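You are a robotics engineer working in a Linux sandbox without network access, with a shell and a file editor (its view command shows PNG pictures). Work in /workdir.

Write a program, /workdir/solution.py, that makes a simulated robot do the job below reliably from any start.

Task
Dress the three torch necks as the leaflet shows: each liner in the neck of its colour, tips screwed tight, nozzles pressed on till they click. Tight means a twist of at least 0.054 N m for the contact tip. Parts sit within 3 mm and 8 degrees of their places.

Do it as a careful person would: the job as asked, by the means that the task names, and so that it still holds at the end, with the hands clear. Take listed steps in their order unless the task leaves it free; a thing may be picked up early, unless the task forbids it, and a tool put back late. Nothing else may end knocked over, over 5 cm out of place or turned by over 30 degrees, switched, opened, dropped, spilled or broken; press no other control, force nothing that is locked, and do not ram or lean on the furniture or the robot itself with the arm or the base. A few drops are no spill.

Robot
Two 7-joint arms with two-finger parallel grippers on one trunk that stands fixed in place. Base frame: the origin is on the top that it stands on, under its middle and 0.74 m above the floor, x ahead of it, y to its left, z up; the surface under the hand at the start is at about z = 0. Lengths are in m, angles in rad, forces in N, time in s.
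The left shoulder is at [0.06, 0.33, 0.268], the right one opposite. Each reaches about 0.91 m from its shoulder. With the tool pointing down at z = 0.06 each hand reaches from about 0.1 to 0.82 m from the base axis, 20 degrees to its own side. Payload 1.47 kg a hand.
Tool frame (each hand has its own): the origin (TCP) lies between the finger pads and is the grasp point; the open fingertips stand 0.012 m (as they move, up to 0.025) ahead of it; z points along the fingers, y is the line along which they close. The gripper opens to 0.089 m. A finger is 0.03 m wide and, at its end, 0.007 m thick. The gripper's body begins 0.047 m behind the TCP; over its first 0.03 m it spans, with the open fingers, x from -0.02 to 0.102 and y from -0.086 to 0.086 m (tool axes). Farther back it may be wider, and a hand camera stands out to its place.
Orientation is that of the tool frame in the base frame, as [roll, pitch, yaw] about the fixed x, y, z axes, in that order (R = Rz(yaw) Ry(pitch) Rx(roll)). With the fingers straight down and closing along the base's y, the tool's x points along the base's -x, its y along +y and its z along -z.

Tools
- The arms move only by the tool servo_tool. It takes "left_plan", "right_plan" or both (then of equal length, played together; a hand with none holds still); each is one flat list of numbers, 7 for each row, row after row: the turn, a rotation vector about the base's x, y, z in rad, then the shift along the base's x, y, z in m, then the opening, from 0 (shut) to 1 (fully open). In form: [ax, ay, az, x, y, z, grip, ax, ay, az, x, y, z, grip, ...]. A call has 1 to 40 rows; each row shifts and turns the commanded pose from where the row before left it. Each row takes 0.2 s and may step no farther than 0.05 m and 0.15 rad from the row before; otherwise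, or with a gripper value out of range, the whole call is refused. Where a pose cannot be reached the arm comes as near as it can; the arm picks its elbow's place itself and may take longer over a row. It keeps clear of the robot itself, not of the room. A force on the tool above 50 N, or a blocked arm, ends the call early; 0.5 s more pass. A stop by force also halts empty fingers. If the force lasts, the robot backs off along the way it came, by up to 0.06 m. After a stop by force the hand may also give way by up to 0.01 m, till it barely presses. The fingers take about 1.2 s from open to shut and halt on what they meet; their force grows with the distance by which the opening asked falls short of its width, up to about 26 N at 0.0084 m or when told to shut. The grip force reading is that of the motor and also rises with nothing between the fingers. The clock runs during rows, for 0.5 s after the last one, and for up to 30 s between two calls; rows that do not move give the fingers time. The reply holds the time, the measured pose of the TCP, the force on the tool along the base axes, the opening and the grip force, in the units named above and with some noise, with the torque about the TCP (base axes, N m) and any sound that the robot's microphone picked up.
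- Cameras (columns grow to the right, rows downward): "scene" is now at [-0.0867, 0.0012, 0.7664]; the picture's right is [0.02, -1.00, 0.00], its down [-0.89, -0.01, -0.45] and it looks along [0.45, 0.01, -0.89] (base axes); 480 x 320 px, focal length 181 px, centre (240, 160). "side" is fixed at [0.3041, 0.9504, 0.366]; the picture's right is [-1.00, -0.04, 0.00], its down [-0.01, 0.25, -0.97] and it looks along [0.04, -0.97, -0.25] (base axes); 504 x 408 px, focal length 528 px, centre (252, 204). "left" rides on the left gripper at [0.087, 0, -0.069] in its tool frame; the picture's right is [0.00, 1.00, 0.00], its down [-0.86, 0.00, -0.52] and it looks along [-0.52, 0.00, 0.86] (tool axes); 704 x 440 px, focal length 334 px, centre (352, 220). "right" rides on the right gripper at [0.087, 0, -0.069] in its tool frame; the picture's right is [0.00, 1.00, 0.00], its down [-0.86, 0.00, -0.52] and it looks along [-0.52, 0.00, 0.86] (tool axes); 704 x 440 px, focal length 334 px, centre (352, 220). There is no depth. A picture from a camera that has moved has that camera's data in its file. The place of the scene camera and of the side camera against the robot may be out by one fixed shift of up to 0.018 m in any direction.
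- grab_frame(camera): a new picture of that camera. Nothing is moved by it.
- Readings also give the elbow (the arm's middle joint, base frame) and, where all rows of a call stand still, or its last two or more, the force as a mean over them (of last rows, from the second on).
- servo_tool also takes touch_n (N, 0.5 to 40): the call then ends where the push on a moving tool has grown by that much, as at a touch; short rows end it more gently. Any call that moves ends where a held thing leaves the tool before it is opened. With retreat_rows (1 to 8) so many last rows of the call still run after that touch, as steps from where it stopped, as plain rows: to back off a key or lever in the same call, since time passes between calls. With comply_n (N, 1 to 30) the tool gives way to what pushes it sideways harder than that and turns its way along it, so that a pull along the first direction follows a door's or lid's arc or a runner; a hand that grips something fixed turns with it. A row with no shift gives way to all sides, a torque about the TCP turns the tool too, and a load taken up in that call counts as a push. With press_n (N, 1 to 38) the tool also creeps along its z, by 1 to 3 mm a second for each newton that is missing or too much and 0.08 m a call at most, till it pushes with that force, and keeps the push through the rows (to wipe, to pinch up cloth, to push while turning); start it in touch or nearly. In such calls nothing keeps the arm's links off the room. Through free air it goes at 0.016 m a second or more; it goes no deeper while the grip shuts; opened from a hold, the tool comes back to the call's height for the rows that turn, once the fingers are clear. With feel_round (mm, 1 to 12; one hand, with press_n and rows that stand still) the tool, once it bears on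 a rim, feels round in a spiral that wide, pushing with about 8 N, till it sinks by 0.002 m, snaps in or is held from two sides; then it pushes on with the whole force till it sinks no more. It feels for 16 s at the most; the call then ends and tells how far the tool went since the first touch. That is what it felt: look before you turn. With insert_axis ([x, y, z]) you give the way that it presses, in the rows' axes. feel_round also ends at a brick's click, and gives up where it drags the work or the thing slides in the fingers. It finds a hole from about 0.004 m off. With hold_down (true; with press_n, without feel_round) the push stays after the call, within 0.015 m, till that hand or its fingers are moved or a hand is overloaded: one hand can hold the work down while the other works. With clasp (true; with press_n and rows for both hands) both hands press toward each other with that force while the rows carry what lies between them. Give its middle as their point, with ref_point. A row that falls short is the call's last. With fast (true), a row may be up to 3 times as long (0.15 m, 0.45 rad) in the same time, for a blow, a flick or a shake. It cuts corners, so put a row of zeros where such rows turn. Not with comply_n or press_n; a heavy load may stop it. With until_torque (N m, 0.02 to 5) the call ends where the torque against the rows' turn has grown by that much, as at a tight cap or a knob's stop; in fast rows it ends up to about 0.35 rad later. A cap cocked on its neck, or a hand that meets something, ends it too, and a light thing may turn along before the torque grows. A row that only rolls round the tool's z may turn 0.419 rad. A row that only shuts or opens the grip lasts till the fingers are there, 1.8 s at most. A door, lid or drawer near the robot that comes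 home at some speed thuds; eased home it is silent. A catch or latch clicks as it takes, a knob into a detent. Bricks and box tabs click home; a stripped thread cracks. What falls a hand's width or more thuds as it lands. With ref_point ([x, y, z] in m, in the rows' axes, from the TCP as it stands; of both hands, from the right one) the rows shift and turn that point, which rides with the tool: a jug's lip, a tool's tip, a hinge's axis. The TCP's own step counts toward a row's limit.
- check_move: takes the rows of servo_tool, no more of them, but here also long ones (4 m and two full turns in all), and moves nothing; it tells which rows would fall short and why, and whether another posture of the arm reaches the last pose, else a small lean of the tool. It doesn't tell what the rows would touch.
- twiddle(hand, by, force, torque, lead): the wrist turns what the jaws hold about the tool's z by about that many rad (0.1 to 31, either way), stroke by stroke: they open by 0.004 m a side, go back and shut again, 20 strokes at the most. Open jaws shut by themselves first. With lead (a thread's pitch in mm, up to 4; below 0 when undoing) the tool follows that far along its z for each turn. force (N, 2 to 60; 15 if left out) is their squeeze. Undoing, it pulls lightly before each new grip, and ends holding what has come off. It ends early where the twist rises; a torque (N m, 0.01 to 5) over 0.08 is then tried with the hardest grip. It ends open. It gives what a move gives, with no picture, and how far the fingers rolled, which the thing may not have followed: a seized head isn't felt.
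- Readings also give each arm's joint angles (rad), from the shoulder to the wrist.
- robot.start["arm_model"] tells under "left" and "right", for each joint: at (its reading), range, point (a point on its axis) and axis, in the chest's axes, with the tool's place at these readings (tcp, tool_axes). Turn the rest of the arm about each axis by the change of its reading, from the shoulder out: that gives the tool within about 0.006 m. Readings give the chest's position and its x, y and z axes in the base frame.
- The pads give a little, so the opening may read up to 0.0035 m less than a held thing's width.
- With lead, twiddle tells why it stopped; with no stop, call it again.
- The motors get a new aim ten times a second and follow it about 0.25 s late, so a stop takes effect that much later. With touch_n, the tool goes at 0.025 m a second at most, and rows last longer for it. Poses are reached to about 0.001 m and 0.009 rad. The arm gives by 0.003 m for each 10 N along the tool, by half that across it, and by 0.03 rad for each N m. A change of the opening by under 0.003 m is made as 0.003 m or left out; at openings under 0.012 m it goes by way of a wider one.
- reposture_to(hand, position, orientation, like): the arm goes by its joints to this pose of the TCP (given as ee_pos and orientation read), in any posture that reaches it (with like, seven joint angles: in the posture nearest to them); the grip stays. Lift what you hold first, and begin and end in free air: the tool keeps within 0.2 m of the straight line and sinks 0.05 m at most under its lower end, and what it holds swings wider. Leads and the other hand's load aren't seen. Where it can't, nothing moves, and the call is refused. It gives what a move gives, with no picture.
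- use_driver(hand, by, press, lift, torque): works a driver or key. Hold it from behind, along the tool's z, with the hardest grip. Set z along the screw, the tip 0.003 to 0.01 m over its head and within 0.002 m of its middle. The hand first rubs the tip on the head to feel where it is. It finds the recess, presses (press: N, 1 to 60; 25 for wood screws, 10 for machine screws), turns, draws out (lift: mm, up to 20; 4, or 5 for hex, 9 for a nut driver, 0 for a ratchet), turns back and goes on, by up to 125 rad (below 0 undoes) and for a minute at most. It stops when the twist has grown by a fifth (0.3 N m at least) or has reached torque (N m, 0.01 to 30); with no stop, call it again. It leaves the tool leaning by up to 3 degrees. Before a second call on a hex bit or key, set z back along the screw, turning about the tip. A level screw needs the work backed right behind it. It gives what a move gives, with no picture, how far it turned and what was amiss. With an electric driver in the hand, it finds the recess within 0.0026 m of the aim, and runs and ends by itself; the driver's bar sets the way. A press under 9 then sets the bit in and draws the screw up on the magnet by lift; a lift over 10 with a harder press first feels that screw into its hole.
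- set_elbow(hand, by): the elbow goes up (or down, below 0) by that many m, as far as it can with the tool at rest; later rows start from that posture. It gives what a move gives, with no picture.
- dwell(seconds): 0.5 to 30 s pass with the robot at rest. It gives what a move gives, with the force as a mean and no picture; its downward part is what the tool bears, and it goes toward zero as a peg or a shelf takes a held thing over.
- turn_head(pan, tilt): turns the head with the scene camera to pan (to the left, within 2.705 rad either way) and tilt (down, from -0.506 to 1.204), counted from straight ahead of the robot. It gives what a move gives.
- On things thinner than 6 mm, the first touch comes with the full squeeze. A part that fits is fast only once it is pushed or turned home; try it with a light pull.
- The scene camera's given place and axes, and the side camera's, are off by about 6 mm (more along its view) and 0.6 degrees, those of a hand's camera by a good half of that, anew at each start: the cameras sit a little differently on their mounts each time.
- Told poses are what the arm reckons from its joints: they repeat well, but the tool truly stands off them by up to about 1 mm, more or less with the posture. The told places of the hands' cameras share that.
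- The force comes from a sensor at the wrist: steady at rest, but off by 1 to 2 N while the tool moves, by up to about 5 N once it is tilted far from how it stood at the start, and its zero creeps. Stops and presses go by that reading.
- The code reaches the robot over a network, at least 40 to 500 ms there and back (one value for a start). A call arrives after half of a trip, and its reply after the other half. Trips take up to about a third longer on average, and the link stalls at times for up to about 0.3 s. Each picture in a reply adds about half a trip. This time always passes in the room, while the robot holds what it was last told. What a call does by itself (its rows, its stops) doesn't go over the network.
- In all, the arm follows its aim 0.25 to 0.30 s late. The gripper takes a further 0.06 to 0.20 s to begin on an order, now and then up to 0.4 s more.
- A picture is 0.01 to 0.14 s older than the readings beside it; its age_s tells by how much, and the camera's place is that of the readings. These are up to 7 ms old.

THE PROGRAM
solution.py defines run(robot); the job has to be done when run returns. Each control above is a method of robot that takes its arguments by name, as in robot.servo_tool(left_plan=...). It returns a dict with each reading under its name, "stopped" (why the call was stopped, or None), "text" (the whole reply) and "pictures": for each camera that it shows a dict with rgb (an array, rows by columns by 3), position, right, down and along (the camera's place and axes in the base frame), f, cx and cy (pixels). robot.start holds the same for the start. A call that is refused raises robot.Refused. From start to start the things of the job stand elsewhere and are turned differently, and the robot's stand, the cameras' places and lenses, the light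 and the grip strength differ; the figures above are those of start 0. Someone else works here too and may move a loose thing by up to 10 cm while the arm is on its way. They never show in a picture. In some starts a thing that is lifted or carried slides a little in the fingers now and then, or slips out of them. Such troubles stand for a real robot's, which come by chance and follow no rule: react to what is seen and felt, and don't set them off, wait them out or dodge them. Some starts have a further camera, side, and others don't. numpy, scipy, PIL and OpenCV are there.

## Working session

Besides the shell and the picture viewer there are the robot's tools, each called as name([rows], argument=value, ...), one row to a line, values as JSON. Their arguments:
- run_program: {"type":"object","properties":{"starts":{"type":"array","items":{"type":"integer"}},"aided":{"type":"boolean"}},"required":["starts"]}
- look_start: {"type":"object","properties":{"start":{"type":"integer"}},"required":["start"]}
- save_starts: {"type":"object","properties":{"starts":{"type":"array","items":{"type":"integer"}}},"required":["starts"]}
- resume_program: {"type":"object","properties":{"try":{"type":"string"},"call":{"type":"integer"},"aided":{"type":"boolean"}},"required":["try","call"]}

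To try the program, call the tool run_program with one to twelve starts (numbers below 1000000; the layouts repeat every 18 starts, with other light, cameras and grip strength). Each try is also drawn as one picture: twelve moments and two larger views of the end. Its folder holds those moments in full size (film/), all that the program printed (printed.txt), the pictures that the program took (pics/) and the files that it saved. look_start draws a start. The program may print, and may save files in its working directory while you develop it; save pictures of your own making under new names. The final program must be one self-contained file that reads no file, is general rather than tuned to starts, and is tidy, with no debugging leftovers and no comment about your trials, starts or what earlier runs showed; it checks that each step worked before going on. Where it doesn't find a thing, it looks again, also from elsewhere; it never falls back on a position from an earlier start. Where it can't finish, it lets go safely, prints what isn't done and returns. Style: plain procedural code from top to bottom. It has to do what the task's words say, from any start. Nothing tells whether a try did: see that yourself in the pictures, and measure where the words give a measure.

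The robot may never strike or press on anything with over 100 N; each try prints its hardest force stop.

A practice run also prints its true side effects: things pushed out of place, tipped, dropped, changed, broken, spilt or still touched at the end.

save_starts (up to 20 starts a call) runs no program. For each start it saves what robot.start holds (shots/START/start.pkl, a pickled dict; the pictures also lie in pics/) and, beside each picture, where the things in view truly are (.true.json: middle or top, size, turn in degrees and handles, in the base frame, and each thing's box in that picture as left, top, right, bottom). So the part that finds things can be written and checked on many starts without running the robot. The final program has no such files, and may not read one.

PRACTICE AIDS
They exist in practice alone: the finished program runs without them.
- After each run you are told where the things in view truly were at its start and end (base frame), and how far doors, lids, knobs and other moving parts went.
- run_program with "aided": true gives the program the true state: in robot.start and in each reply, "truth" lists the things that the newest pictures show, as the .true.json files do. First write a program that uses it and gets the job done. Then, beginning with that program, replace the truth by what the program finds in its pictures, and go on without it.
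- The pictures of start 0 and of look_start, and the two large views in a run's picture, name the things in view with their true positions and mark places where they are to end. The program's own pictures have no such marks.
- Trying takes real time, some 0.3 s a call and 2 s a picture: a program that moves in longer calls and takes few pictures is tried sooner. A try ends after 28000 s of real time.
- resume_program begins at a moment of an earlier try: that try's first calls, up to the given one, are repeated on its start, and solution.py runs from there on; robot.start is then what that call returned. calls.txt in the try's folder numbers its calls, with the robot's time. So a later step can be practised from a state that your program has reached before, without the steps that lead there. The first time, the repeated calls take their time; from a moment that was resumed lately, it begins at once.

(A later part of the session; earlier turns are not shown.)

```bash
cd /workdir && cat src/60_motion.py src/70_grasps.py
```

```text
# ---------------------------------------------------------------- keeping clear

TABLE = box(np.eye(4), [-1, -1, -0.2], [1, 1, 0])
OPEN_GRIPPER = gripper_boxes(OPEN)
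# The hand as the robot reckons it near an arm's post, whatever the opening: fingers, links, camera and back.
GUARDED_HAND = [box(np.eye(4), np.array(a) * MM, np.array(b) * MM) for a, b in (
    ([-12.5, 46, -46], [12.5, 49.5, 8.5]), ([-12.5, -46, -46], [12.5, -49.5, 8.5]), ([-14, -82, -46], [14, 82, -150]),
    ([68, -15, -73], [103, 15, -105]), ([-58, -25, -85], [0, 25, -150]))]
# The postures that are tried: the twist of the upper arm, and the way the wrist is turned over.
POSTURES = [(0, 0), (0.6, 0), (-0.6, 0), (1.2, 0), (-1.2, 0), *product((0.5, -0.5), (1, -1))]


class Trouble(Exception):
    """A step didn't go as planned."""


class Slip(Trouble):
    """A part left the fingers."""


class Refusal(Trouble):
    """The robot didn't take an order."""


class Hopeless(Exception):
    """A part can't be fitted at all."""


# What a step is tried again after: a trouble, or a search or a fit that had nothing to work on.
SETBACKS = (Trouble, ValueError, LookupError)


def other(hand):
    return HANDS[1 - HANDS.index(hand)]


def tool_pose(job, hand):
    reading = job["reading"]
    return pose(Rotation.from_euler("xyz", reading[hand + "_orientation"]).as_matrix(), reading[hand + "_ee_pos"])


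def joints_of(job, hand):
    return np.array(job["reading"][hand + "_joint angles"])


def opening(job, hand):
    return job["reading"][hand + "_grip_width"]


def placed(T, boxes):
    return [(T @ own, half) for own, half in boxes]


def hand_boxes(job, hand, width=None):
    """The gripper and what it holds, in the tool frame."""
    held = job["held"][hand]
    load = [part_box(held["kind"], held["pose"], 2 * MM)] if held else []
    return gripper_boxes(opening(job, hand) if width is None else width) + load


def neck_boxes(job, colour):
    """A neck with what it wears."""
    T = pose(p=job["necks"][colour])
    boxes = [box(T, [-0.013, -0.013, 0.06], [0.013, 0.013, 0.119]),
             box(T, [-0.005, -0.005, 0.119], [0.005, 0.005, STUD_TOP])]
    return boxes + [part_box(kind, shifted(T, SEATS[kind] * Z))
                    for kind in job["dressed"][colour] if SEATS[kind] + length(kind) > STUD_TOP]


def room_boxes(job, part=None, neck=None, loose=True):
    """All that stands on the table, but for one part or one neck."""
    boxes = job["stand"] + job["furniture"]
    boxes += [b for colour in job["necks"] if colour != neck for b in neck_boxes(job, colour)]
    return boxes + [part_box(p["kind"], p["pose"]) for p in job["parts"] if loose and p is not part and p["fit"] > SURE]


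def arm_body(job, hand, joints=None):
    """An arm in some posture as obstacle: its gripper's boxes, its balls' centres and their radii."""
    arm = job["arms"][hand]
    tool = tool_pose(job, hand) if joints is None else tool_poses(arm, joints)[0]
    centres = arm_balls(arm, joints_of(job, hand) if joints is None else joints)[0]
    return placed(tool, hand_boxes(job, hand)), centres, arm["radii"]


def ball_gaps(tools, carried, centres, radii):
    """For each pose of the tool, the least gap between the boxes that it carries and the balls."""
    return (point_gaps((centres - tools[:, None, :3, 3]) @ tools[:, :3, :3], carried).min(2) - radii).min(1)


def post_gaps(job, tools):
    return np.minimum(*(ball_gaps(tools, GUARDED_HAND, arm["post"], arm["girth"]) for arm in job["arms"].values()))


def body_gaps(job, hand, joints, carried, boxes, body):
    """For each posture, the arm's least gap to the boxes, and with the gripper's to `body` and to the arms' posts."""
    arm, (other_boxes, other_centres, other_radii) = job["arms"][hand], body
    tools, balls, radii, links = tool_poses(arm, joints), arm_balls(arm, joints), arm["radii"], arm["links"]
    moving, trunk = arm["real"] & (links >= 2), arm["real"] & (links <= 2)

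    def apart(own, centres, sizes):
        return (norm(balls[:, own, None] - centres[..., None, :, :]) - radii[own, None] - sizes).min((1, 2))

    def from_boxes(own, others):
        return (point_gaps(balls[:, own], others).min(2) - radii[own]).min(1)

    return np.min([from_boxes(moving, boxes + [TABLE]), from_boxes(links >= 2, other_boxes),
                   apart(links >= 2, other_centres, other_radii),
                   apart(links >= 5, balls[:, links <= 1], radii[links <= 1]) + 4 * MM,
                   ball_gaps(tools, carried, other_centres, other_radii),
                   ball_gaps(tools, carried, balls[:, trunk], radii[trunk]),
                   post_gaps(job, tools) + 1 * MM, box_gaps(tools, carried, other_boxes)], axis=0)


def rate_poses(job, hand, targets, costs, ways, carried, boxes, body, clear=1.5 * MM, keep=160):
    """Postures and costs for working at each target and moving on by its `way`; infinite cost where it can't."""
    arm = job["arms"][hand]
    ways = np.broadcast_to(ways, (len(targets), 3))
    costs, postures = np.array(costs, float), np.zeros((len(targets), 7))
    costs[(box_gaps(targets, carried[:12], [TABLE]) < 0.7 * MM) | (post_gaps(job, targets) < 3 * MM)] = np.inf
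    gaps, sunk_table = np.ones(len(targets)), (shifted(TABLE[0], -0.012 * Z), TABLE[1])
    for share in (0, 0.3, 0.6, 1):
        live = np.isfinite(costs) & (gaps > clear)
        frames = targets[live].copy()
        frames[:, :3, 3] += share * ways[live]
        gaps[live] = np.minimum(gaps[live], box_gaps(frames, carried, boxes + [sunk_table]))
    costs += np.where(gaps > clear, 3 * ramp(gaps, clear + 0.01, 0) ** 2, np.inf)
    rated = np.full(len(targets), np.inf)
    order = np.argsort(costs)[:np.isfinite(costs).sum()]
    for first in range(0, len(order), keep):
        if rated.min() < costs[order[first]] + 0.5:
            break
        for twist, wrist in POSTURES:
            extra, batch = abs(twist) + 0.5 * abs(wrist), order[first:first + keep]
            batch = batch[costs[batch] + extra < np.minimum(rated[batch], rated.min() + 2)]
            if not len(batch):
                continue
            far = targets[batch].copy()
            far[:, :3, 3] += ways[batch]
            seeds = elbow_up_seeds(arm, targets[batch], twist, wrist)
            near_joints, near_ok = solve_joints(arm, targets[batch], seeds, 16)
            far_joints, far_ok = solve_joints(arm, far, near_joints, 5)
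            gap = np.minimum(*(body_gaps(job, hand, q, carried, boxes, body) for q in (near_joints, far_joints)))
            margin = np.minimum(*(joint_margin(arm, q) for q in (near_joints, far_joints)))
            margin = np.minimum(margin, np.minimum(near_joints[:, 3] - 0.35, np.abs(near_joints[:, 5]) - 0.1))
            cost = (costs[batch] + extra + 4 * ramp(gap, 0.04, 0) ** 2 + 2 * ramp(margin, 0.5, 0) ** 2
                    + 0.06 * np.abs(far_joints - joints_of(job, hand)).sum(1)
                    + sum(3 * ramp(norm(far_joints - failed), 0.7, 0.2) for failed in job["failed"][hand]))
            possible = near_ok & far_ok & (gap > 4 * MM) & (margin > 0.08) & (norm(far_joints - near_joints) < 1.2)
            better = possible & (cost < rated[batch])
            rated[batch[better]], postures[batch[better]] = cost[better], far_joints[better]
    return postures, rated


# ---------------------------------------------------------------- moving

def call(job, control, **arguments):
    """Use one of the robot's controls and keep its readings; a held part that is gone is a trouble."""
    try:
        reply = job["reading"] = getattr(job["robot"], control)(**arguments)
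    except job["robot"].Refused as reason:
        job["aim"] = {hand: tool_pose(job, hand) for hand in HANDS}
        raise Refusal(str(reason)) from None
    job["clicked"] |= bool(re.search("heard.*(snap|click)", reply["text"]))
    for hand, held in job["held"].items():
        if held and abs(opening(job, hand) - held["width"]) > max(3 * MM, 0.3 * held["width"]):
            job["held"][hand], job["aim"][hand] = None, tool_pose(job, hand)
            note_loss(job, held["kind"], apply(tool_pose(job, hand), middle(held["kind"], held["pose"])))
            raise Slip(f"the {held['kind']} left the fingers")
    return reply


def rows_to(job, hand, target, step):
    aim = job["aim"][hand]
    change = np.concatenate([rotvec(target[:3, :3] @ aim[:3, :3].T), target[:3, 3] - aim[:3, 3]])
    count = int(np.clip(np.ceil(max(norm(change[:3]) / 0.12, norm(change[3:]) / step)), 1, 40))
    return {hand + "_plan": [*map(float, change / count), job["grip"][hand]] * count}


def move(job, hand, target, step=0.02, **options):
    """Take the tool straight to the target; False where a touch ended the move before it."""
    begin, rows = job["aim"][hand], rows_to(job, hand, target, step)
    job["aim"][hand] = target
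    reply = call(job, "servo_tool", **rows, **options)
    now = tool_pose(job, hand)
    if "left the tool" in (reply["stopped"] or "") and not job["held"][hand]:
        job["aim"][hand] = now
        return move(job, hand, target, step, **options)
    if reply["stopped"]:
        way = unit(target[:3, 3] - begin[:3, 3])
        job["aim"][hand] = shifted(begin, way * np.dot(now[:3, 3] - begin[:3, 3], way))
        if "touch_n" not in options:
            job["aim"][hand] = now
            raise Trouble(f"the {hand} arm was stopped")
    elif "out of reach" in reply["text"] and norm(now[:3, 3] - target[:3, 3]) > 2 * MM:
        job["aim"][hand] = now
        raise Trouble(f"the {hand} arm fell short")
    elif "touch_n" not in options and norm(now[:3, 3] - target[:3, 3]) > 1.6 * MM:
        job["aim"][hand] = pose(target[:3, :3], now[:3, 3])
    return not reply["stopped"]


def move_by(job, hand, shift, step=0.02, **options):
    return move(job, hand, shifted(job["aim"][hand], shift), step, **options)


def can_move(job, hand, target):
    return "fall short" not in job["robot"].check_move(**rows_to(job, hand, target, 0.015))["text"]


def settle(job, hand, point, goal):
    """Where a point given in the tool's axes reads as farther from its goal than the arm's play, shift the tool."""
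    for _ in range(2):
        error = goal - apply(tool_pose(job, hand), point)
        if norm(error * [1, 1, 0.5]) < 1 * MM or not move_by(job, hand, 0.6 * error, 0.002, touch_n=5):
            break


def set_grip(job, hand, width):
    if abs(min(width, OPEN) - job["grip"][hand] * OPEN) > 0.5 * MM:
        job["grip"][hand] = min(1.0, float(width / OPEN))
        call(job, "servo_tool", **{hand + "_plan": [0, 0, 0, 0, 0, 0, job["grip"][hand]]})


def raised(arm, joints, height):
    """The posture that holds the tool as this one does, but no lower than the height."""
    T = tool_poses(arm, joints)
    T[0, 2, 3] = max(T[0, 2, 3], height)
    found, ok = solve_joints(arm, T, [joints])
    return found[0] if ok[0] and joint_margin(arm, found[0]) > 0.02 and norm(found[0] - joints) < 2 else joints


def steps_between(a, b):
    return np.linspace(a, b, int(np.abs(b - a).max() / 0.04) + 2)


def grown_route(arm, begin, goal, room, random):
    """A route found by growing trees of postures from both ends till they meet, or None."""
    def branch(tree, toward, reach):
        twig = min(tree, key=lambda twig: norm(twig[-1] - toward))
        path = steps_between(twig[-1], toward)[:reach]
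        free = np.append(room(path) > 0.55, False).argmin()
        if free > 2 or free == len(path):
            tree.append(twig + [path[free - 1]])
            return tree[-1]

    trees = [[[begin]], [[goal]]]
    for k in range(500):
        near = trees[k % 2][random.integers(len(trees[k % 2]))][-1]
        toward = raised(arm, near + random.normal(size=7) * random.uniform(0.1, 1.2), random.uniform(0, 0.45))
        own = branch(trees[k % 2], np.clip(toward, *(arm["range"] + [0.1, -0.1]).T), 30)
        far = own and branch(trees[1 - k % 2], own[-1], 200)
        if far and norm(far[-1] - own[-1]) < 1e-6:
            route = (own + far[-2::-1])[::-1 if k % 2 else 1]
            short = [0]
            while short[-1] < len(route) - 1:
                clear = [i for i in range(short[-1] + 2, len(route))
                         if room(steps_between(route[short[-1]], route[i])).min() > 0.55]
                short.append(max(clear, default=short[-1] + 1))
            return [route[i] for i in short]
    return None


def free_way(job, hand, goal):
    """Postures by which the arm gets to the goal clear of everything, or None."""
    arm, begin = job["arms"][hand], joints_of(job, hand)
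    boxes, carried, body = room_boxes(job), hand_boxes(job, hand), arm_body(job, other(hand))

    def gaps(path):
        return np.minimum(box_gaps(tool_poses(arm, path), carried, boxes + [TABLE]),
                          body_gaps(job, hand, path, carried, boxes, body))

    def room(path):
        """What share of the wanted gap each posture keeps; near cramped ends, less is wanted."""
        wanted = np.minimum(0.025, (end_gaps + 0.03 * np.abs(path[:, None] - [begin, goal])[..., :6].max(-1)).min(1))
        return 1 + (gaps(path) - wanted) / np.maximum(wanted, 4 * MM)

    end_gaps = gaps(np.array([begin, goal]))
    routes = [[begin, goal]]
    for height in (0.14, 0.19, 0.24, 0.3, 0.37):
        up, down = raised(arm, begin, height), raised(arm, goal, height)
        routes += [[begin, up, goal], [begin, down, goal], [begin, up, down, goal]]
    shares = []
    for route in routes:
        shares.append(room(np.vstack([steps_between(a, b) for a, b in zip(route, route[1:])])).min())
        if shares[-1] > 0.9:
            break
    return routes[np.argmax(shares)] if max(shares) > 0.5 else grown_route(arm, begin, goal, room, job["random"])


def stops_between(a, b):
    """Postures to stop in; closer ones where the wrist is about straight, as long steps go astray there."""
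    straight = min(a[5], b[5]) < 0.3 and max(a[5], b[5]) > -0.3
    count = np.abs(b - a).max() / 0.3 if straight else np.abs(b - a)[:6].max() / 0.9
    return list(np.linspace(a, b, int(count) + 2)[1:])


def follow_route(job, hand, route, target=None):
    """Take the arm through these postures; `target` is the tool's exact pose in the last."""
    arm, job["goal"][hand] = job["arms"][hand], route[-1]
    stops = [stop for a, b in zip(route, route[1:]) if norm(b - a) > 0.01 for stop in stops_between(a, b)]

    def keep_to(joints):
        found, meant = arm_balls(arm, [joints_of(job, hand), joints])[:, arm["links"] > 2]
        if job["reading"]["stopped"] or norm(found - meant).max() > 0.1:
            job["aim"][hand] = tool_pose(job, hand)
            raise Trouble(f"the {hand} arm didn't keep to its way")

    for count, joints in enumerate(stops or route[-1:], 1):
        T = target if target is not None and count >= len(stops) else tool_poses(arm, joints)[0]
        before, job["aim"][hand] = dict(job["aim"]), T
        try:
            call(job, "reposture_to", hand=hand, position=T[:3, 3].tolist(), like=joints.tolist(),
                 orientation=Rotation.from_matrix(T[:3, :3]).as_euler("xyz").tolist())
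        except Refusal:
            job["aim"] = before
            for step in np.linspace(joints_of(job, hand), joints, 4)[1:-1]:
                move(job, hand, tool_poses(arm, step)[0], 0.03)
                keep_to(step)
            move(job, hand, T, 0.03)
        keep_to(joints)


def travel(job, hand, goal, target=None):
    """Bring the arm through free air into a posture; `target` is the tool's exact pose there."""
    route, job["goal"][hand] = free_way(job, hand, goal), goal
    if route is None and not job["held"][other(hand)] and not parked(job, other(hand)):
        away = free_way(job, other(hand), job["park"][other(hand)])
        if away:
            follow_route(job, other(hand), away)
            route = free_way(job, hand, goal)
    if route is None:
        raise Trouble(f"no free way for the {hand} arm")
    follow_route(job, hand, route, target)


def park_posture(arm):
    """The arm turned out to its side, where its shoulder leaves the other hand the most room."""
    outward = heading(1.6 * np.sign(arm["foot"][1]))
    T = pose(frame(-Z, outward), arm["foot"] + 0.38 * outward + 0.34 * Z)[None]
    return solve_joints(arm, T, elbow_up_seeds(arm, T, 0))[0][0]


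def parked(job, hand):
    return norm(joints_of(job, hand) - job["park"][hand]) < 0.2


def park(job, hand):
    if not parked(job, hand):
        travel(job, hand, job["park"][hand])


# ---------------------------------------------------------------- choosing a grasp

APPROACH = 0.055
# What a grasp is good for, how far off square it is, and the least that it costs.
GRASP_ORDER = [("fit", 0, 0), ("pass", 0, 1), ("shift", 0, 5.5),
               ("shift", 0.25, 12), ("shift", -0.25, 12), ("shift", 0.5, 16), ("shift", -0.5, 16)]


def tool_at(R, point, across, bite, width):
    """The tool's pose that has the point on its pads, `across` from their middle and `bite` behind their end."""
    return pose(R, point - R @ [across, 0, finger_end(width) - bite])


def ends(kind, T):
    """The poses that count as this one: parts that look alike from both ends may be taken either way up."""
    return [T] if kind in ("tip", "nozzle") else [T, flipped(kind, T)]


def end_grasps(kind, T):
    """Grasps by the top, in which the part can go onto a neck."""
    width = 2 * np.interp(BARE[kind] + 2 * MM, *profile(kind).T)
    leans, rolls = np.radians([0, 12, -12, 24, -24, 35, -35]), np.radians(np.arange(0, 360, 10))
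    for U, lean, roll in product(ends(kind, T), leans, rolls):
        if lean == 0 or kind not in ("tip", "nozzle"):
            R = U[:3, :3] @ turn(roll * Z) @ turn(lean * Y) @ DOWN
            across = -np.clip(0.025 * lean, -0.009, 0.009)
            height = BARE[kind] - 1.5 * MM * bool(lean) + (0.016 - abs(across)) * abs(np.sin(lean))
            yield tool_at(R, apply(U, height * Z), across, 0, width), 4 * abs(lean), U, width


def side_grasps(kind, T):
    """Grasps across the foot, which leave the top free for the other hand."""
    r, rolls, pitches = radius(kind), np.radians([0, 8, -8, 16, -16, 24, -24]), np.radians([0, 8, -8])
    for U, side, roll, pitch in product(ends(kind, T), (1, -1), rolls, pitches):
        if side < 0 and pitch < 0.1 * (kind == "nozzle"):
            continue
        axis = U[:3, 2]
        R = turn(roll * axis) @ frame(unit(axis * axis[2] - Z), -side * axis) @ turn(pitch * Y)
        for bite in np.array([r - 1.7 * MM, r - 3.2 * MM, r - 5 * MM, r - 7.5 * MM]).clip(1.3 * MM):
            edge = apply(U, (min(BARE[kind], 0.5 * length(kind)) - 3 * MM - 0.025 * max(0, -side * pitch)) * Z)
            if bite >= 0.35 * r:
                cost = 3 * abs(roll) + 6 * abs(pitch) + 2 * (1 - bite / r) + 0.8 * (side < 0)
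                yield tool_at(R, edge, -side * 0.016, bite, 2 * r), cost, U, 2 * r


def any_grasps(kind, T, skew):
    """Grasps across the part or over its ends, good only for carrying it elsewhere; `skew` turns them off square."""
    axis, r, tipped = T[:3, 2], radius(kind), kind in ("ring", "diffuser") and abs(T[2, 2]) < 0.7
    if abs(axis[2]) > 0.95:
        holds = [(closing, 0.55, 2 * r) for closing in heading(np.arange(0, np.pi, 0.26))]
    else:
        shares = (0.5, 0.3, 0.7, 0.15, 0.85, 0.06, 0.94) if length(kind) > 0.03 else (0.5,)
        holds = [(unit(np.cross(axis, Z)), share, 2 * r) for share in shares]
        holds += [(axis, 0.5, length(kind))] * bool(abs(axis[2]) < 0.5)
    leans, rolls = np.radians([0, 9, 18, 27, 36, 46, 57]), np.radians([0, 12, -12])
    for (closing, share, width), side, lean, roll in product(holds, (1, -1), [*leans, *-leans[1:]], rolls):
        down = unit(closing * closing[2] - Z)
        R = turn(skew * Z) @ frame(down, side * np.cross(closing, down)) @ turn(roll * X) @ turn(lean * Y)
        rights_it = abs(R[:, 2] @ axis) > 0.55 and abs(R[:, 1] @ axis) < 0.3
        cost = (1.5 * abs(lean) + 5 * abs(roll) + 16 * (share - 0.5) ** 2
                + 0.5 * (closing is axis) + 3 * (tipped and not rights_it))
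        point = apply(T, share * length(kind) * Z)
        for across, bite in product((0, 0.011, -0.011), (r - 1.4 * MM, 0.6 * r, 0.35 * r)):
            yield tool_at(R, point, across, bite, width), cost + 2 * (1 - bite / r), T, width


def grasp_options(kind, T, use, skew):
    """The grasps for one use, as (tool pose, cost, the part's pose, its width between the pads)."""
    if use == "shift":
        return [option for option in any_grasps(kind, T, skew) if option[0][2, 2] < -0.5]
    if use == "pass" and (kind in ("ring", "diffuser") or abs(T[2, 2]) > 0.9):
        return []
    return [option for option in (end_grasps if use == "fit" else side_grasps)(kind, T) if option[0][2, 2] < -0.6]


def plan_grasp(job, part, near=None):
    """The best grasp of a part, or None; grasps close to `near`, a hand and its tool's pose, are favoured."""
    boxes, best = room_boxes(job, part=part), {"cost": np.inf}
    for use, skew, least in GRASP_ORDER:
        options = grasp_options(part["kind"], part["pose"], use, skew) if least < best["cost"] else []
        for hand, slack, width in product(HANDS, (0.014, 0.008, 0.005), sorted({option[3] for option in options})):
            targets, costs, poses, _ = map(np.array, zip(*(option for option in options if option[3] == width)))
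            costs += least + (slack < 0.01) + 4 * (slack < 0.006)
            costs += ramp(norm(part["pose"][:3, 3] - job["arms"][hand]["foot"]), 0.3, 0.8)
            if near is not None:
                turned = norm(targets[:, :3, :3] - near[1][:3, :3]).max(1)
                costs += np.minimum(1.5, 3 * turned + 1.5 * (hand != near[0]))
            if costs.min() < best["cost"]:
                span = min(OPEN, width + slack + 0.05 * abs(skew))
                body = arm_body(job, other(hand), job["park"][other(hand)])
                carried, ways = gripper_boxes(span) + finger_boxes(width), -APPROACH * targets[:, :3, 2]
                postures, rated = rate_poses(job, hand, targets, costs, ways, carried, boxes, body)
                k = rated.argmin()
                if rated[k] < best["cost"]:
                    best = {"use": use, "hand": hand, "tool": targets[k], "joints": postures[k], "cost": rated[k],
                            "width": width, "opening": span, "pose": poses[k]}
    return best if np.isfinite(best["cost"]) else None
```

```bash
cd /workdir && cat src/75_looking.py src/80_handling.py
```

```text
# ---------------------------------------------------------------- looking

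# The first look round with the left hand: point looked at, the camera's bearing, rise and distance, and the opening.
SURVEY = [((0.42, 0.30), 0.0, 1.4, 0.46, OPEN), ((0.36, 0.08), 1.2, 1.25, 0.48, 0.045),
          ((0.12, 0.12), 0.0, 1.1, 0.5, 0.03), ((0.25, 0.42), -0.7, 1.2, 0.48, OPEN)]


def snap(job, hand):
    """A picture from a hand's camera, with the shapes of the robot that may hide things in it."""
    picture = job["robot"].grab_frame(camera=hand)["pictures"][hand]
    job["ahead"][hand].append(apply(inverse(tool_pose(job, hand) @ CAMERA), np.array(picture["position"]))[2])
    view = make_view(picture, np.median(job["ahead"][hand]), opening(job, hand))
    view["hand"] = hand
    view["boxes"] = (placed(view["tool"], gripper_boxes(view["width"])[:7])
                     + placed(tool_pose(job, other(hand)), gripper_boxes(opening(job, other(hand)))))
    view["balls"] = [(centre, size + 8 * MM) for name, arm in job["arms"].items()
                     for centre, size, link, real
                     in zip(arm_balls(arm, joints_of(job, name))[0], arm["radii"], arm["links"], arm["real"])
                     if real and (link < 5 or name != hand)]
    return view


def prepare(job, view, boxes):
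    """Give a view its camera's true place and tint, and the boxes that hide things in it."""
    view["camera"], view["tint"] = view["tool"] @ job["mounts"][view["hand"]], job["tints"].get(view["hand"])
    view["depth"] = depth_picture(view, view["boxes"] + boxes, view["balls"])
    return view


def look(job, hand, neck=None):
    return prepare(job, snap(job, hand), room_boxes(job, neck=neck, loose=False))


def looking_pose(point, bearing, rise, distance):
    """The tool's pose in which its camera looks at the point from this side, this steeply and from this far."""
    along = -np.cos(rise) * heading(bearing) - np.sin(rise) * Z
    return pose(frame(along, np.cross(heading(bearing), Z)), point - distance * along) @ inverse(CAMERA)


def hidden_share(eyes, probes, boxes, balls):
    """For each eye, the share of the probe points that it can't see."""
    directions, distances = unit(probes - eyes[:, None]), norm(probes - eyes[:, None])
    nearest = np.min([box_hits(eyes[:, None], directions, T, half) for T, half in boxes], axis=0)
    hidden = nearest < distances - 1 * MM
    for centre, size in balls:
        along = ((centre - eyes)[:, None] * directions).sum(-1)
        hidden |= (along > 0) & (along < distances) & (norm(centre - eyes)[:, None] ** 2 - along ** 2 < size ** 2)
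    return hidden.mean(1)


def go_to_best(job, hand, targets, postures, costs):
    """Take the arm to the cheapest target that it has a free way to; the target's index."""
    for _ in range(4):
        k = costs.argmin()
        route = np.isfinite(costs[k]) and free_way(job, hand, postures[k])
        if route:
            follow_route(job, hand, route, targets[k])
            return k
        costs = np.where(norm(postures - postures[k]) < 0.5, np.inf, costs)
    raise Trouble(f"the {hand} arm finds no place to work from")


def rate_looks(job, hand, probes, rises, distances, liking, body, neck=None, sweep=()):
    """Poses from which a camera sees the probes, with postures and costs; `liking` rates the lines of sight."""
    point, boxes = probes.mean(0), room_boxes(job) + list(sweep)
    rows = list(product(np.arange(0, 2 * np.pi, np.pi / 12), rises, distances))
    targets = np.array([looking_pose(point, *row) for row in rows])
    eyes = (targets @ CAMERA)[:, :3, 3]
    screens = room_boxes(job, neck=neck, loose=False) + body[0]
    costs = (8 * hidden_share(eyes, probes, screens, zip(*body[1:])) + liking(unit(eyes - point))
             + [0.4 * rises.index(rise) + 0.6 * distances.index(distance) for _, rise, distance in rows])
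    return (targets, *rate_poses(job, hand, targets, costs, np.zeros(3), OPEN_GRIPPER, boxes, body, clear=0.012))


def look_at(job, point, distances=(0.22, 0.28, 0.35), shun=(), neck=None):
    """A view of the place from whichever hand has the best one, and not along the shunned lines of sight."""
    probes = point + np.vstack([0.02 * heading(np.arange(6.0)), np.zeros(3)])
    plans = {}
    for hand in HANDS:
        body = arm_body(job, other(hand), job["park"][other(hand)])
        plans[hand] = rate_looks(job, hand, probes, (1.0, 1.25, 0.75), distances, lambda sights: sum(
            (4 * ramp(sights @ sight, 0.7, 1) for sight in shun), 0 * sights[:, 0]), body, neck)
    hand = min(HANDS, key=lambda hand: plans[hand][2].min())
    park(job, other(hand))
    go_to_best(job, hand, *plans[hand])
    set_grip(job, hand, OPEN)
    return look(job, hand, neck)


def survey(job):
    """Calibrate the hand cameras, and find the necks, the things around them and the parts."""
    views = []
    for shift in ((0, 0), (-0.05, 0.06), (0.03, -0.08)):
        for hand in HANDS:
            arm, side = job["arms"][hand], np.sign(job["arms"][hand]["foot"][1])
            park(job, other(hand))
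            for spot, bearing, rise, distance, width in SURVEY:
                point = np.append(np.add(spot, shift) * [1, side], 0)
                target = looking_pose(point, side * bearing, rise, distance)[None]
                joints, reached = solve_joints(arm, target, elbow_up_seeds(arm, target, 0))
                route = reached[0] and joint_margin(arm, joints[0]) > 0.02 and free_way(job, hand, joints[0])
                if route:
                    follow_route(job, hand, route, target[0])
                    set_grip(job, hand, width)
                    views.append(snap(job, hand))
            own = [dict(view, camera=view["tool"] @ CAMERA) for view in views if view["hand"] == hand]
            job["mounts"][hand] = camera_mount(own)[0]
            job["tints"][hand] = table_tint([prepare(job, view, job["stand"]) for view in own])
        ready = [prepare(job, dict(view), job["stand"]) for view in views]
        necks, block, leaflet = find_necks(ready), find_block(ready), find_leaflet(ready)
        if necks and block and leaflet:
            break
    if not necks:
        raise Trouble("the necks aren't to be seen")
    centre = np.mean(list(necks.values()), axis=0)
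    leaflet = leaflet or box(pose(p=centre), [0.13, -0.4, 0], [0.5, 0.4, 0.3])
    fixture = fixture_boxes(ready, necks)
    job["necks"], job["block"], job["plate"] = necks, block, fixture[0]
    job["ledges"] = [fixture[:2]] + [[block]] * bool(block)
    job["furniture"] = fixture + bound_boxes(centre) + [leaflet] + [block] * bool(block)
    for view in ready:
        update_parts(job, prepare(job, view, room_boxes(job, loose=False)))


# ---------------------------------------------------------------- keeping track of the loose parts

def evidence(fit):
    return 0.55 * float(ramp(fit, 0.2, 0.8))


def update_parts(job, view):
    """Let a view confirm, move, add or strike off parts; a part's "fit" is how far it is believed in."""
    known = [(part["kind"], part["pose"]) for part in job["parts"]]
    found = [(fit, kind, T) for fit, kind, T in detect_parts(view, job["block"], job["plate"], known)
             if unit(eye(view) - middle(kind, T))[2] > np.interp(norm(eye(view) - T[:3, 3]), [0.2, 0.26], [0.25, 0.5])]
    for part in job["parts"]:
        kind, centre = part["kind"], middle(part["kind"], part["pose"])
        away, part["seen"] = norm(centre - eye(view)), 0.0
        same = [entry for entry in found
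                if entry[1] == kind and norm(middle(kind, entry[2]) - centre) < 0.008 + 0.2 * length(kind)]
        if same:
            fit, _, T = same[0]
            found = [entry for entry in found if entry is not same[0]]
            part["fit"], part["seen"] = 1 - (1 - part["fit"]) * (1 - evidence(fit)), fit
            detail = fit * unit(eye(view) - centre)[2] / away
            if detail > 0.8 * part["detail"] or (away < 0.22 and fit > 0.6):
                part["pose"], part["detail"] = T, detail
        elif away < 0.6 and eye(view)[2] > 0.55 * away:
            corners = grid([-1, 1], [-1, 1], [0.5, 1]).reshape(-1, 3) * [radius(kind), radius(kind), length(kind)]
            if in_sight(view, apply(part["pose"], corners)).mean() > 0.8:
                if part["fit"] >= SURE:
                    note_loss(job, kind, centre)
                part["fit"] *= 0.2 if away < 0.35 else 0.6
    job["parts"] = [part for part in job["parts"] if part["fit"] > 0.07]
    for fit, kind, T in found:
        detail = 0.7 * fit / norm(T[:3, 3] - eye(view))
        job["parts"].append({"kind": kind, "pose": T, "fit": evidence(fit), "seen": fit, "detail": detail})
    for part in sorted(job["parts"], key=lambda part: part["seen"]):
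        better = [entry for entry in job["parts"] if entry["seen"] > max(0.5, part["seen"])]
        if any(overlap(part["kind"], part["pose"], entry["kind"], entry["pose"]) for entry in better):
            forget(job, part)


def forget(job, part):
    job["parts"] = [entry for entry in job["parts"] if entry is not part]


def examine(job, part):
    """Look at a doubtful part from two sides, and either learn how it lies or strike it off."""
    kind, centre = part["kind"], middle(part["kind"], part["pose"])
    views = [look_at(job, centre)]
    views.append(look_at(job, centre, shun=[unit(eye(views[0]) - centre)]))
    for view in views:
        update_parts(job, view)
    T, fit = free_fit(views, kind, part["pose"])
    resting = np.mean([follow(view, kind, part["pose"])[0] for view in views])
    rivals = [entry for entry in job["parts"] if entry is not part and overlap(kind, T, entry["kind"], entry["pose"])]
    forget(job, part)
    if fit > max([0.35] + [entry["seen"] for entry in rivals if entry["kind"] != kind]):
        for entry in rivals:
            forget(job, entry)
        lies_flat = resting > fit - 0.05 and norm(as_row(kind, T)[:3] - middle(kind, part["pose"])) < 3 * MM
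        T = part["pose"] if lies_flat else T
        job["parts"].append(dict(part, pose=T, fit=0.9, detail=fit / 0.22, examined=True))


def believed(job, kind):
    return [part for part in job["parts"] if part["kind"] == kind and part["fit"] > SURE]


def note_loss(job, kind, place):
    job["lost"].insert(0, (kind, place * [1, 1, 0]))
    job["tours"].pop(kind, None)


def search_tour(job, kind):
    """Places to look at, nearest to where such parts were lost first; each with its number of views and its ledges."""
    centre = job["necks"]["red"]
    lost = np.array([place for name, place in job["lost"] if name == kind][:3] or [centre])
    table = centre + grid(np.arange(-0.32, 0.3, 0.15), np.arange(-0.54, 0.55, 0.155), [0.01]).reshape(-1, 3)
    stops = [(0.2 * bool(k) - 0.1, place, 3, []) for k, place in enumerate(lost)] + [(0, spot, 1, []) for spot in table]
    stops += [(0.1, ledges[-1][0][:3, 3], 3, ledges) for ledges in job["ledges"]]
    return [stop[1:] for stop in sorted(stops, key=lambda stop: stop[0] + norm(lost - stop[1]).min())]


def suspect(job, fit, kind, T):
    """Note a part that is yet to be confirmed, unless one is known in that place."""
    if not any(part["kind"] == kind and overlap(kind, T, kind, part["pose"]) for part in job["parts"]):
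        job["parts"].append({"kind": kind, "pose": T, "fit": 0.35, "seen": fit, "detail": fit / 0.4})


def scan(job, kind, spot, count, ledges):
    """Look at a place from several sides, till a part of this kind shows."""
    views = []
    while len(views) < count and not believed(job, kind):
        shun = [unit(eye(view) - spot) for view in views] or [unit(job["random"].normal(size=3) + Z)]
        views.append(look_at(job, spot, (0.3, 0.36, 0.24), shun))
        update_parts(job, views[-1])
        for fit, _, T in standing_nozzles(views[-1]) if kind == "nozzle" else []:
            if fit > 0.45:
                suspect(job, fit, kind, T)
    if ledges and len(views) == count:
        fit, T = sift(views, kind, ledges)
        if fit > 0.3:
            job["parts"].append({"kind": kind, "pose": T, "fit": 0.4, "seen": fit, "detail": fit / 0.3})


def search(job, kind):
    """Go on with the tour of the table till a part of this kind is found, and examine what may be one."""
    if kind not in job["tours"]:
        job["tours"][kind] = search_tour(job, kind) * 2
    tour, spot, least = job["tours"][kind], np.zeros(3), 0.25
    while tour and not believed(job, kind):
        doubtful = [part for part in job["parts"] if part["kind"] == kind and part["fit"] > least
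                    and part.get("due", 0) <= job["scans"]]
        try:
            if doubtful:
                part = max(doubtful, key=lambda part: part["fit"] - 0.5 * norm(part["pose"][:3, 3] - spot))
                part["due"], least = job["scans"] + 4, 0.25
                examine(job, part)
            else:
                spot, least, job["scans"] = tour[0][0], 0, job["scans"] + 1
                scan(job, kind, *tour.pop(0))
        except Trouble:
            make_safe(job)


# ---------------------------------------------------------------- taking parts up, passing them over, putting them down

def back_from(T, distance):
    return shifted(T, -distance * T[:3, 2])


def grip(job, hand, kind, T, use, width):
    """Shut the fingers on a part that lies at T and should be this wide; whether they hold it."""
    least = (0.45 if use == "shift" else 0.7) * width - 0.5 * MM
    most = max(width + 3.5 * MM, opening(job, hand) - 0.013)
    set_grip(job, hand, 0)
    felt = opening(job, hand)
    if not least < felt < most:
        return False
    U = inverse(tool_pose(job, hand)) @ T
    axis, centre = U[:3, 2], middle(kind, U)
    axis = unit(axis * ([1, 0, 1] if abs(axis[1]) < 0.7 else [0, 1, 0]))
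    U = pose(swing(U[:3, 2], axis) @ U[:3, :3], centre * [1, 0, 1] - axis * length(kind) / 2)
    job["held"][hand] = {"kind": kind, "pose": U, "width": felt, "use": use, "troubles": 0}
    return True


def let_go(job, hand, slack=0.012):
    job["held"][hand] = None
    set_grip(job, hand, opening(job, hand) + slack)


def choose_grasp(job, kind):
    """The part of this kind that is the easiest to take, or else one that lies in its way; and the grasp."""
    search(job, kind)
    if not believed(job, kind):
        raise Hopeless(f"no {kind} is to be found")
    plans = [(part, plan_grasp(job, part)) for part in believed(job, kind)]
    part, grasp = min(plans, key=lambda plan: plan[1]["cost"] + 8 * (1 - plan[0]["fit"]) if plan[1] else np.inf)
    if grasp:
        return part, grasp
    if plan_grasp(job | {"parts": []}, part):
        for neighbour in sorted(job["parts"], key=lambda entry: norm(entry["pose"][:3, 3] - part["pose"][:3, 3]))[1:4]:
            grasp = neighbour["fit"] > SURE and plan_grasp(job, neighbour)
            if grasp:
                return neighbour, grasp
    part["fit"] = SURE
    raise Trouble(f"the {kind} can't be got at")


def hover_over(job, part, grasp):
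    """Bring a hand before the part and look again, till the grasp suits what is seen; that grasp."""
    for _ in range(4):
        hand, kind = grasp["hand"], part["kind"]
        park(job, other(hand))
        set_grip(job, hand, grasp["opening"])
        travel(job, hand, grasp["joints"], back_from(grasp["tool"], APPROACH))
        update_parts(job, look(job, hand))
        if part["seen"] < (0.25 if part.get("examined") else 0.4):
            part["fit"] = min(part["fit"], SURE)
            raise Trouble(f"the {kind} isn't as it was seen before")
        again = plan_grasp(job, part, near=(hand, grasp["tool"]))
        if again is None:
            break
        if (again["hand"] == hand and np.abs(again["joints"] - grasp["joints"]).max() < 0.35
                and norm(again["tool"][:3, 3] - grasp["tool"][:3, 3]) < 0.015):
            return again
        grasp = again
    raise Trouble(f"no grasp suits the {part['kind']}")


def pick(job, wanted):
    """Take up a part of this kind, or one that has to be put aside first."""
    part, grasp = choose_grasp(job, wanted)
    grasp = hover_over(job, part, grasp)
    kind, hand, target = part["kind"], grasp["hand"], grasp["tool"]
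    set_grip(job, hand, grasp["opening"])
    move(job, hand, back_from(target, APPROACH - 0.01))
    if not can_move(job, hand, target):
        raise Trouble(f"the {hand} arm can't reach the {kind}")
    part["fit"] = SURE
    if not move(job, hand, target, 0.005, touch_n=5) and norm(tool_pose(job, hand)[:3, 3] - target[:3, 3]) > 2 * MM:
        raise Trouble(f"the fingers met something on their way to the {kind}")
    settle(job, hand, np.zeros(3), target[:3, 3])
    if "liner" in kind and abs(part["pose"][2, 2]) < 0.05 and not move_by(job, hand, -4 * MM * Z, 0.0006, touch_n=2):
        move_by(job, hand, (finger_end(grasp["width"]) - finger_end(grasp["opening"]) + 0.8 * MM) * Z)
    if not grip(job, hand, kind, grasp["pose"], grasp["use"] if kind == wanted else "shift", grasp["width"]):
        set_grip(job, hand, grasp["opening"])
        raise Trouble(f"the fingers missed the {kind}")
    forget(job, part)
    if "liner" in kind and abs(part["pose"][2, 2]) > 0.95:
        move_by(job, hand, 0.024 * Z, 0.008)
    move(job, hand, back_from(job["aim"][hand], APPROACH), 0.015)


def gauge(job, hand, views):
    """Find from both hands' views how a part truly sits in the fingers; the fit."""
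    held = job["held"][hand]
    kind, expected = held["kind"], held["pose"]
    tool = views[HANDS.index(hand)]["camera"] @ inverse(job["mounts"][hand])
    centre = middle(kind, expected)
    slide = np.array([3 * MM, 3 * MM, 0.035 if radius(kind) > 8 * MM else 0.1])

    def place(x, swell=0):
        T = tool @ pose(turn([x[4], x[2], x[5]]), centre + [x[0], x[3], x[1]]) @ shifted(expected, -centre)
        return T @ np.diag([1 + swell, 1 + swell, 1, 1])

    def score(xs):
        rows = np.hstack([apply(tool, centre + np.outer(xs[:, 0], X) + np.outer(xs[:, 1], Z)),
                          turn(np.outer(xs[:, 2], Y)) @ expected[:3, 2] @ tool[:3, :3].T])
        fits = np.mean([outline_fit(view, kind, rows, False) for view in views], axis=0)
        return fits - 0.05 * np.sqrt(norm(xs / slide))

    tries = np.random.default_rng(0).normal(size=(2400, 3)) * slide * np.linspace(0, 3, 2400)[:, None]
    first, fit = climb(score, tries, slide / 4, 4, 100)
    first = np.pad(first, (0, 5))
    items = [(view, solid_edges(kind), lambda x, k=k: place(first + x, x[6 + k])) for k, view in enumerate(views)]
    x, _ = fit_edges(items, [*slide / 4, 0.3 * MM, 0.008, 0.008, 0.03, 0.03], (2.5, 2, 1.5, 1.5))
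    held["pose"] = inverse(tool) @ place(first + x)
    return fit


def taking_pose(kind, T, giver, side):
    """The other hand's grasp of the part's top, with its fingers at right angles to the giver's."""
    width = 2 * np.interp(BARE[kind] + 2 * MM, *profile(kind).T)
    return tool_at(frame(-T[:3, 2], side * giver[:3, 1]), apply(T, BARE[kind] * Z), 0, 0, width), width


def clear_spots(job):
    """Places on the table before the robot, and how far each is from everything that is or may be there."""
    spots = grid(np.arange(0.15, 0.4, 0.03), np.arange(-0.33, 0.34, 0.03), [0.0]).reshape(-1, 3)
    boxes = room_boxes(job, loose=False) + [part_box(part["kind"], part["pose"]) for part in job["parts"]]
    boxes += [part_box(kind, pose(p=place)) for kind, place in job["lost"][:3]]
    return spots, point_gaps(spots, boxes).min(1)


def plan_passing(job, giver):
    """Where the giver shows the part, and from which side the other hand takes it."""
    held, taker = job["held"][giver], other(giver)
    kind, toward = held["kind"], np.sign(job["arms"][taker]["foot"][1])
    spots, room = clear_spots(job)
    central = (np.abs(spots[:, 1]) < 0.16) & (spots[:, 0] > 0.2)
    shows, costs = [], []
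    for spot, gap in zip(spots[central][::2], room[central][::2]):
        for height, rise, swerve in product((0.1, 0.15, 0.21), (0.8, 0.55), (0, 0.4, -0.4)):
            axis = np.cos(rise) * heading(toward * np.pi / 2 + swerve) + np.sin(rise) * Z
            tool = frame(axis, -Z) @ frame(held["pose"][:3, 2], Z).T
            shows.append(pose(tool, spot + height * Z - tool @ middle(kind, held["pose"])))
            costs.append(8 * height + ramp(gap, 0.07, 0) + abs(swerve) + abs(rise - 0.8) + 3 * abs(spot[1]))
    shows, boxes, carried = np.array(shows), room_boxes(job), hand_boxes(job, giver, held["width"] + 0.016)
    postures, costs = rate_poses(job, giver, shows, costs, -0.05 * shows[:, :3, 2], carried, boxes,
                                 arm_body(job, taker, job["park"][taker]), clear=0.012)
    plans = []
    for k in [k for k in np.argsort(costs)[:60] if np.isfinite(costs[k])]:
        joints = solve_joints(job["arms"][giver], shows[k][None], postures[k][None], 6)[0][0]
        takes, widths = zip(*(taking_pose(kind, shows[k] @ held["pose"], shows[k], side) for side in (1, -1)))
        takes = np.array([back_from(T, 0.02) for T in takes])
        body = (placed(shows[k], gripper_boxes(held["width"]))[4:], *arm_body(job, giver, joints)[1:])
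        far, rated = rate_poses(job, taker, takes, [0, 0], -0.04 * takes[:, :3, 2], gripper_boxes(widths[0] + 0.016),
                                boxes, body, clear=0.012)
        if np.isfinite(rated.min()):
            plans.append((costs[k] + rated.min(), k, joints, (1, -1)[rated.argmin()], far[rated.argmin()]))
        if len(plans) == 6:
            break
    for _, k, joints, side, far in sorted(plans, key=lambda plan: plan[:2])[:3]:
        route = free_way(job, giver, joints)
        if route:
            return shows[k], route, side, far
    raise Trouble(f"no room to pass the {kind} over")


def pass_over(job, giver):
    """Let the other hand take the part by its top."""
    held, taker = job["held"][giver], other(giver)
    kind = held["kind"]
    park(job, taker)
    show, route, side, far = plan_passing(job, giver)
    follow_route(job, giver, route, show)
    target, width = taking_pose(kind, show @ held["pose"], show, side)
    set_grip(job, taker, width + 0.016)
    travel(job, taker, far, back_from(target, 0.06))
    gauge(job, giver, [look(job, hand) for hand in HANDS])
    T = tool_pose(job, giver) @ held["pose"]
    target, _ = taking_pose(kind, T, tool_pose(job, giver), side)
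    fingers = placed(tool_pose(job, giver), gripper_boxes(held["width"]))
    depths = np.array([back_from(target, k * MM) for k in np.arange(0, 7, 0.5)])
    gaps = box_gaps(depths, gripper_boxes(width + 0.016) + finger_boxes(width), fingers)
    if gaps.max() < 1.5 * MM:
        held["use"] = "shift"
        raise Trouble(f"too little of the {kind} is bare")
    target = depths[(gaps >= 1.5 * MM).argmax()]
    move(job, taker, back_from(target, 0.035))
    if not move(job, taker, target, 0.004, touch_n=4):
        if norm(tool_pose(job, taker)[:3, 3] - target[:3, 3]) > 4 * MM:
            raise Trouble(f"the fingers met something on their way to the {kind}")
        move(job, taker, back_from(job["aim"][taker], 1 * MM))
    if not grip(job, taker, kind, T, "fit", width):
        set_grip(job, taker, width + 0.016)
        raise Trouble(f"the fingers missed the {kind}")
    let_go(job, giver, 0.016)
    move(job, giver, back_from(job["aim"][giver], 0.05))


def put_down(job, hand):
    """Put the held part on a clear place where it is easy to take up again; rings and diffusers on an end."""
    held = job["held"][hand]
    kind, carried = held["kind"], gripper_boxes(held["width"] + 0.012) + finger_boxes(held["width"])
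    spots, room = clear_spots(job)
    merit = 4 * ramp(room, 0.08, 0.02) + 12 * np.abs(norm(spots - job["arms"][hand]["foot"]) - 0.3)
    targets, costs = [], []
    for lean in np.radians(np.arange(-54, 55, 6)):
        R = turn(lean * Y) @ DOWN
        rise = min(1.0, abs(R[2] @ held["pose"][:3, 2]))
        height = rise * length(kind) / 2 + np.sqrt(1 - rise ** 2) * radius(kind)
        T = pose(R, height * Z - R @ middle(kind, held["pose"]))
        drop = max(0.0, 1 * MM - box_gaps(T[None], carried, [TABLE])[0])
        if kind in ("ring", "diffuser"):
            cost = 150 * (height + drop - length(kind) / 2) + 5 * (rise < 0.72)
        else:
            cost = 150 * (height + drop - radius(kind))
        for k, yaw in product(np.argsort(merit)[:10], np.arange(0, 6.2, 0.39)):
            targets.append(pose(turn(yaw * Z), spots[k] + drop * Z) @ T)
            costs.append(merit[k] + cost + abs(lean) + 0.5 * abs(targets[-1][0, :3] @ held["pose"][:3, 2]))
    park(job, other(hand))
    postures, costs = rate_poses(job, hand, np.array(targets), costs, APPROACH * Z, carried, room_boxes(job),
                                 arm_body(job, other(hand)))
    target = targets[go_to_best(job, hand, np.array([shifted(T, APPROACH * Z) for T in targets]), postures, costs)]
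    move(job, hand, shifted(target, 0.012 * Z), 0.01)
    move(job, hand, shifted(target, -3 * MM * Z), 0.002, touch_n=3)
    T = tool_pose(job, hand) @ held["pose"]
    let_go(job, hand)
    move_by(job, hand, APPROACH * Z)
    note_loss(job, kind, middle(kind, T))
    suspect(job, 0, kind, T)
    update_parts(job, look(job, hand))


def make_safe(job):
    """After a trouble: open what holds nothing, and draw each low hand back from whatever it is near."""
    for hand in sorted(HANDS, key=lambda hand: bool(job["held"][hand])):
        with suppress(Trouble):
            if not job["held"][hand] and job["grip"][hand] == 0:
                set_grip(job, hand, opening(job, hand) + 0.012)
            T, carried = tool_pose(job, hand), hand_boxes(job, hand)
            boxes = room_boxes(job) + arm_body(job, other(hand))[0] + [TABLE]
            ways = [np.array([shifted(T, k * way) for k in (0, 0.01, 0.025, 0.04)]) for way in (Z, -T[:3, 2])]
            gaps = [box_gaps(way, carried, boxes) for way in ways]
            k = np.argmax([gap.sum() for gap in gaps])
            if gaps[k][0] < 0.012 or (T[2, 3] < 0.2 and gaps[k].min() > 0.01):
                job["aim"][hand] = T
                move(job, hand, ways[k][-1], 0.005, touch_n=15)
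```

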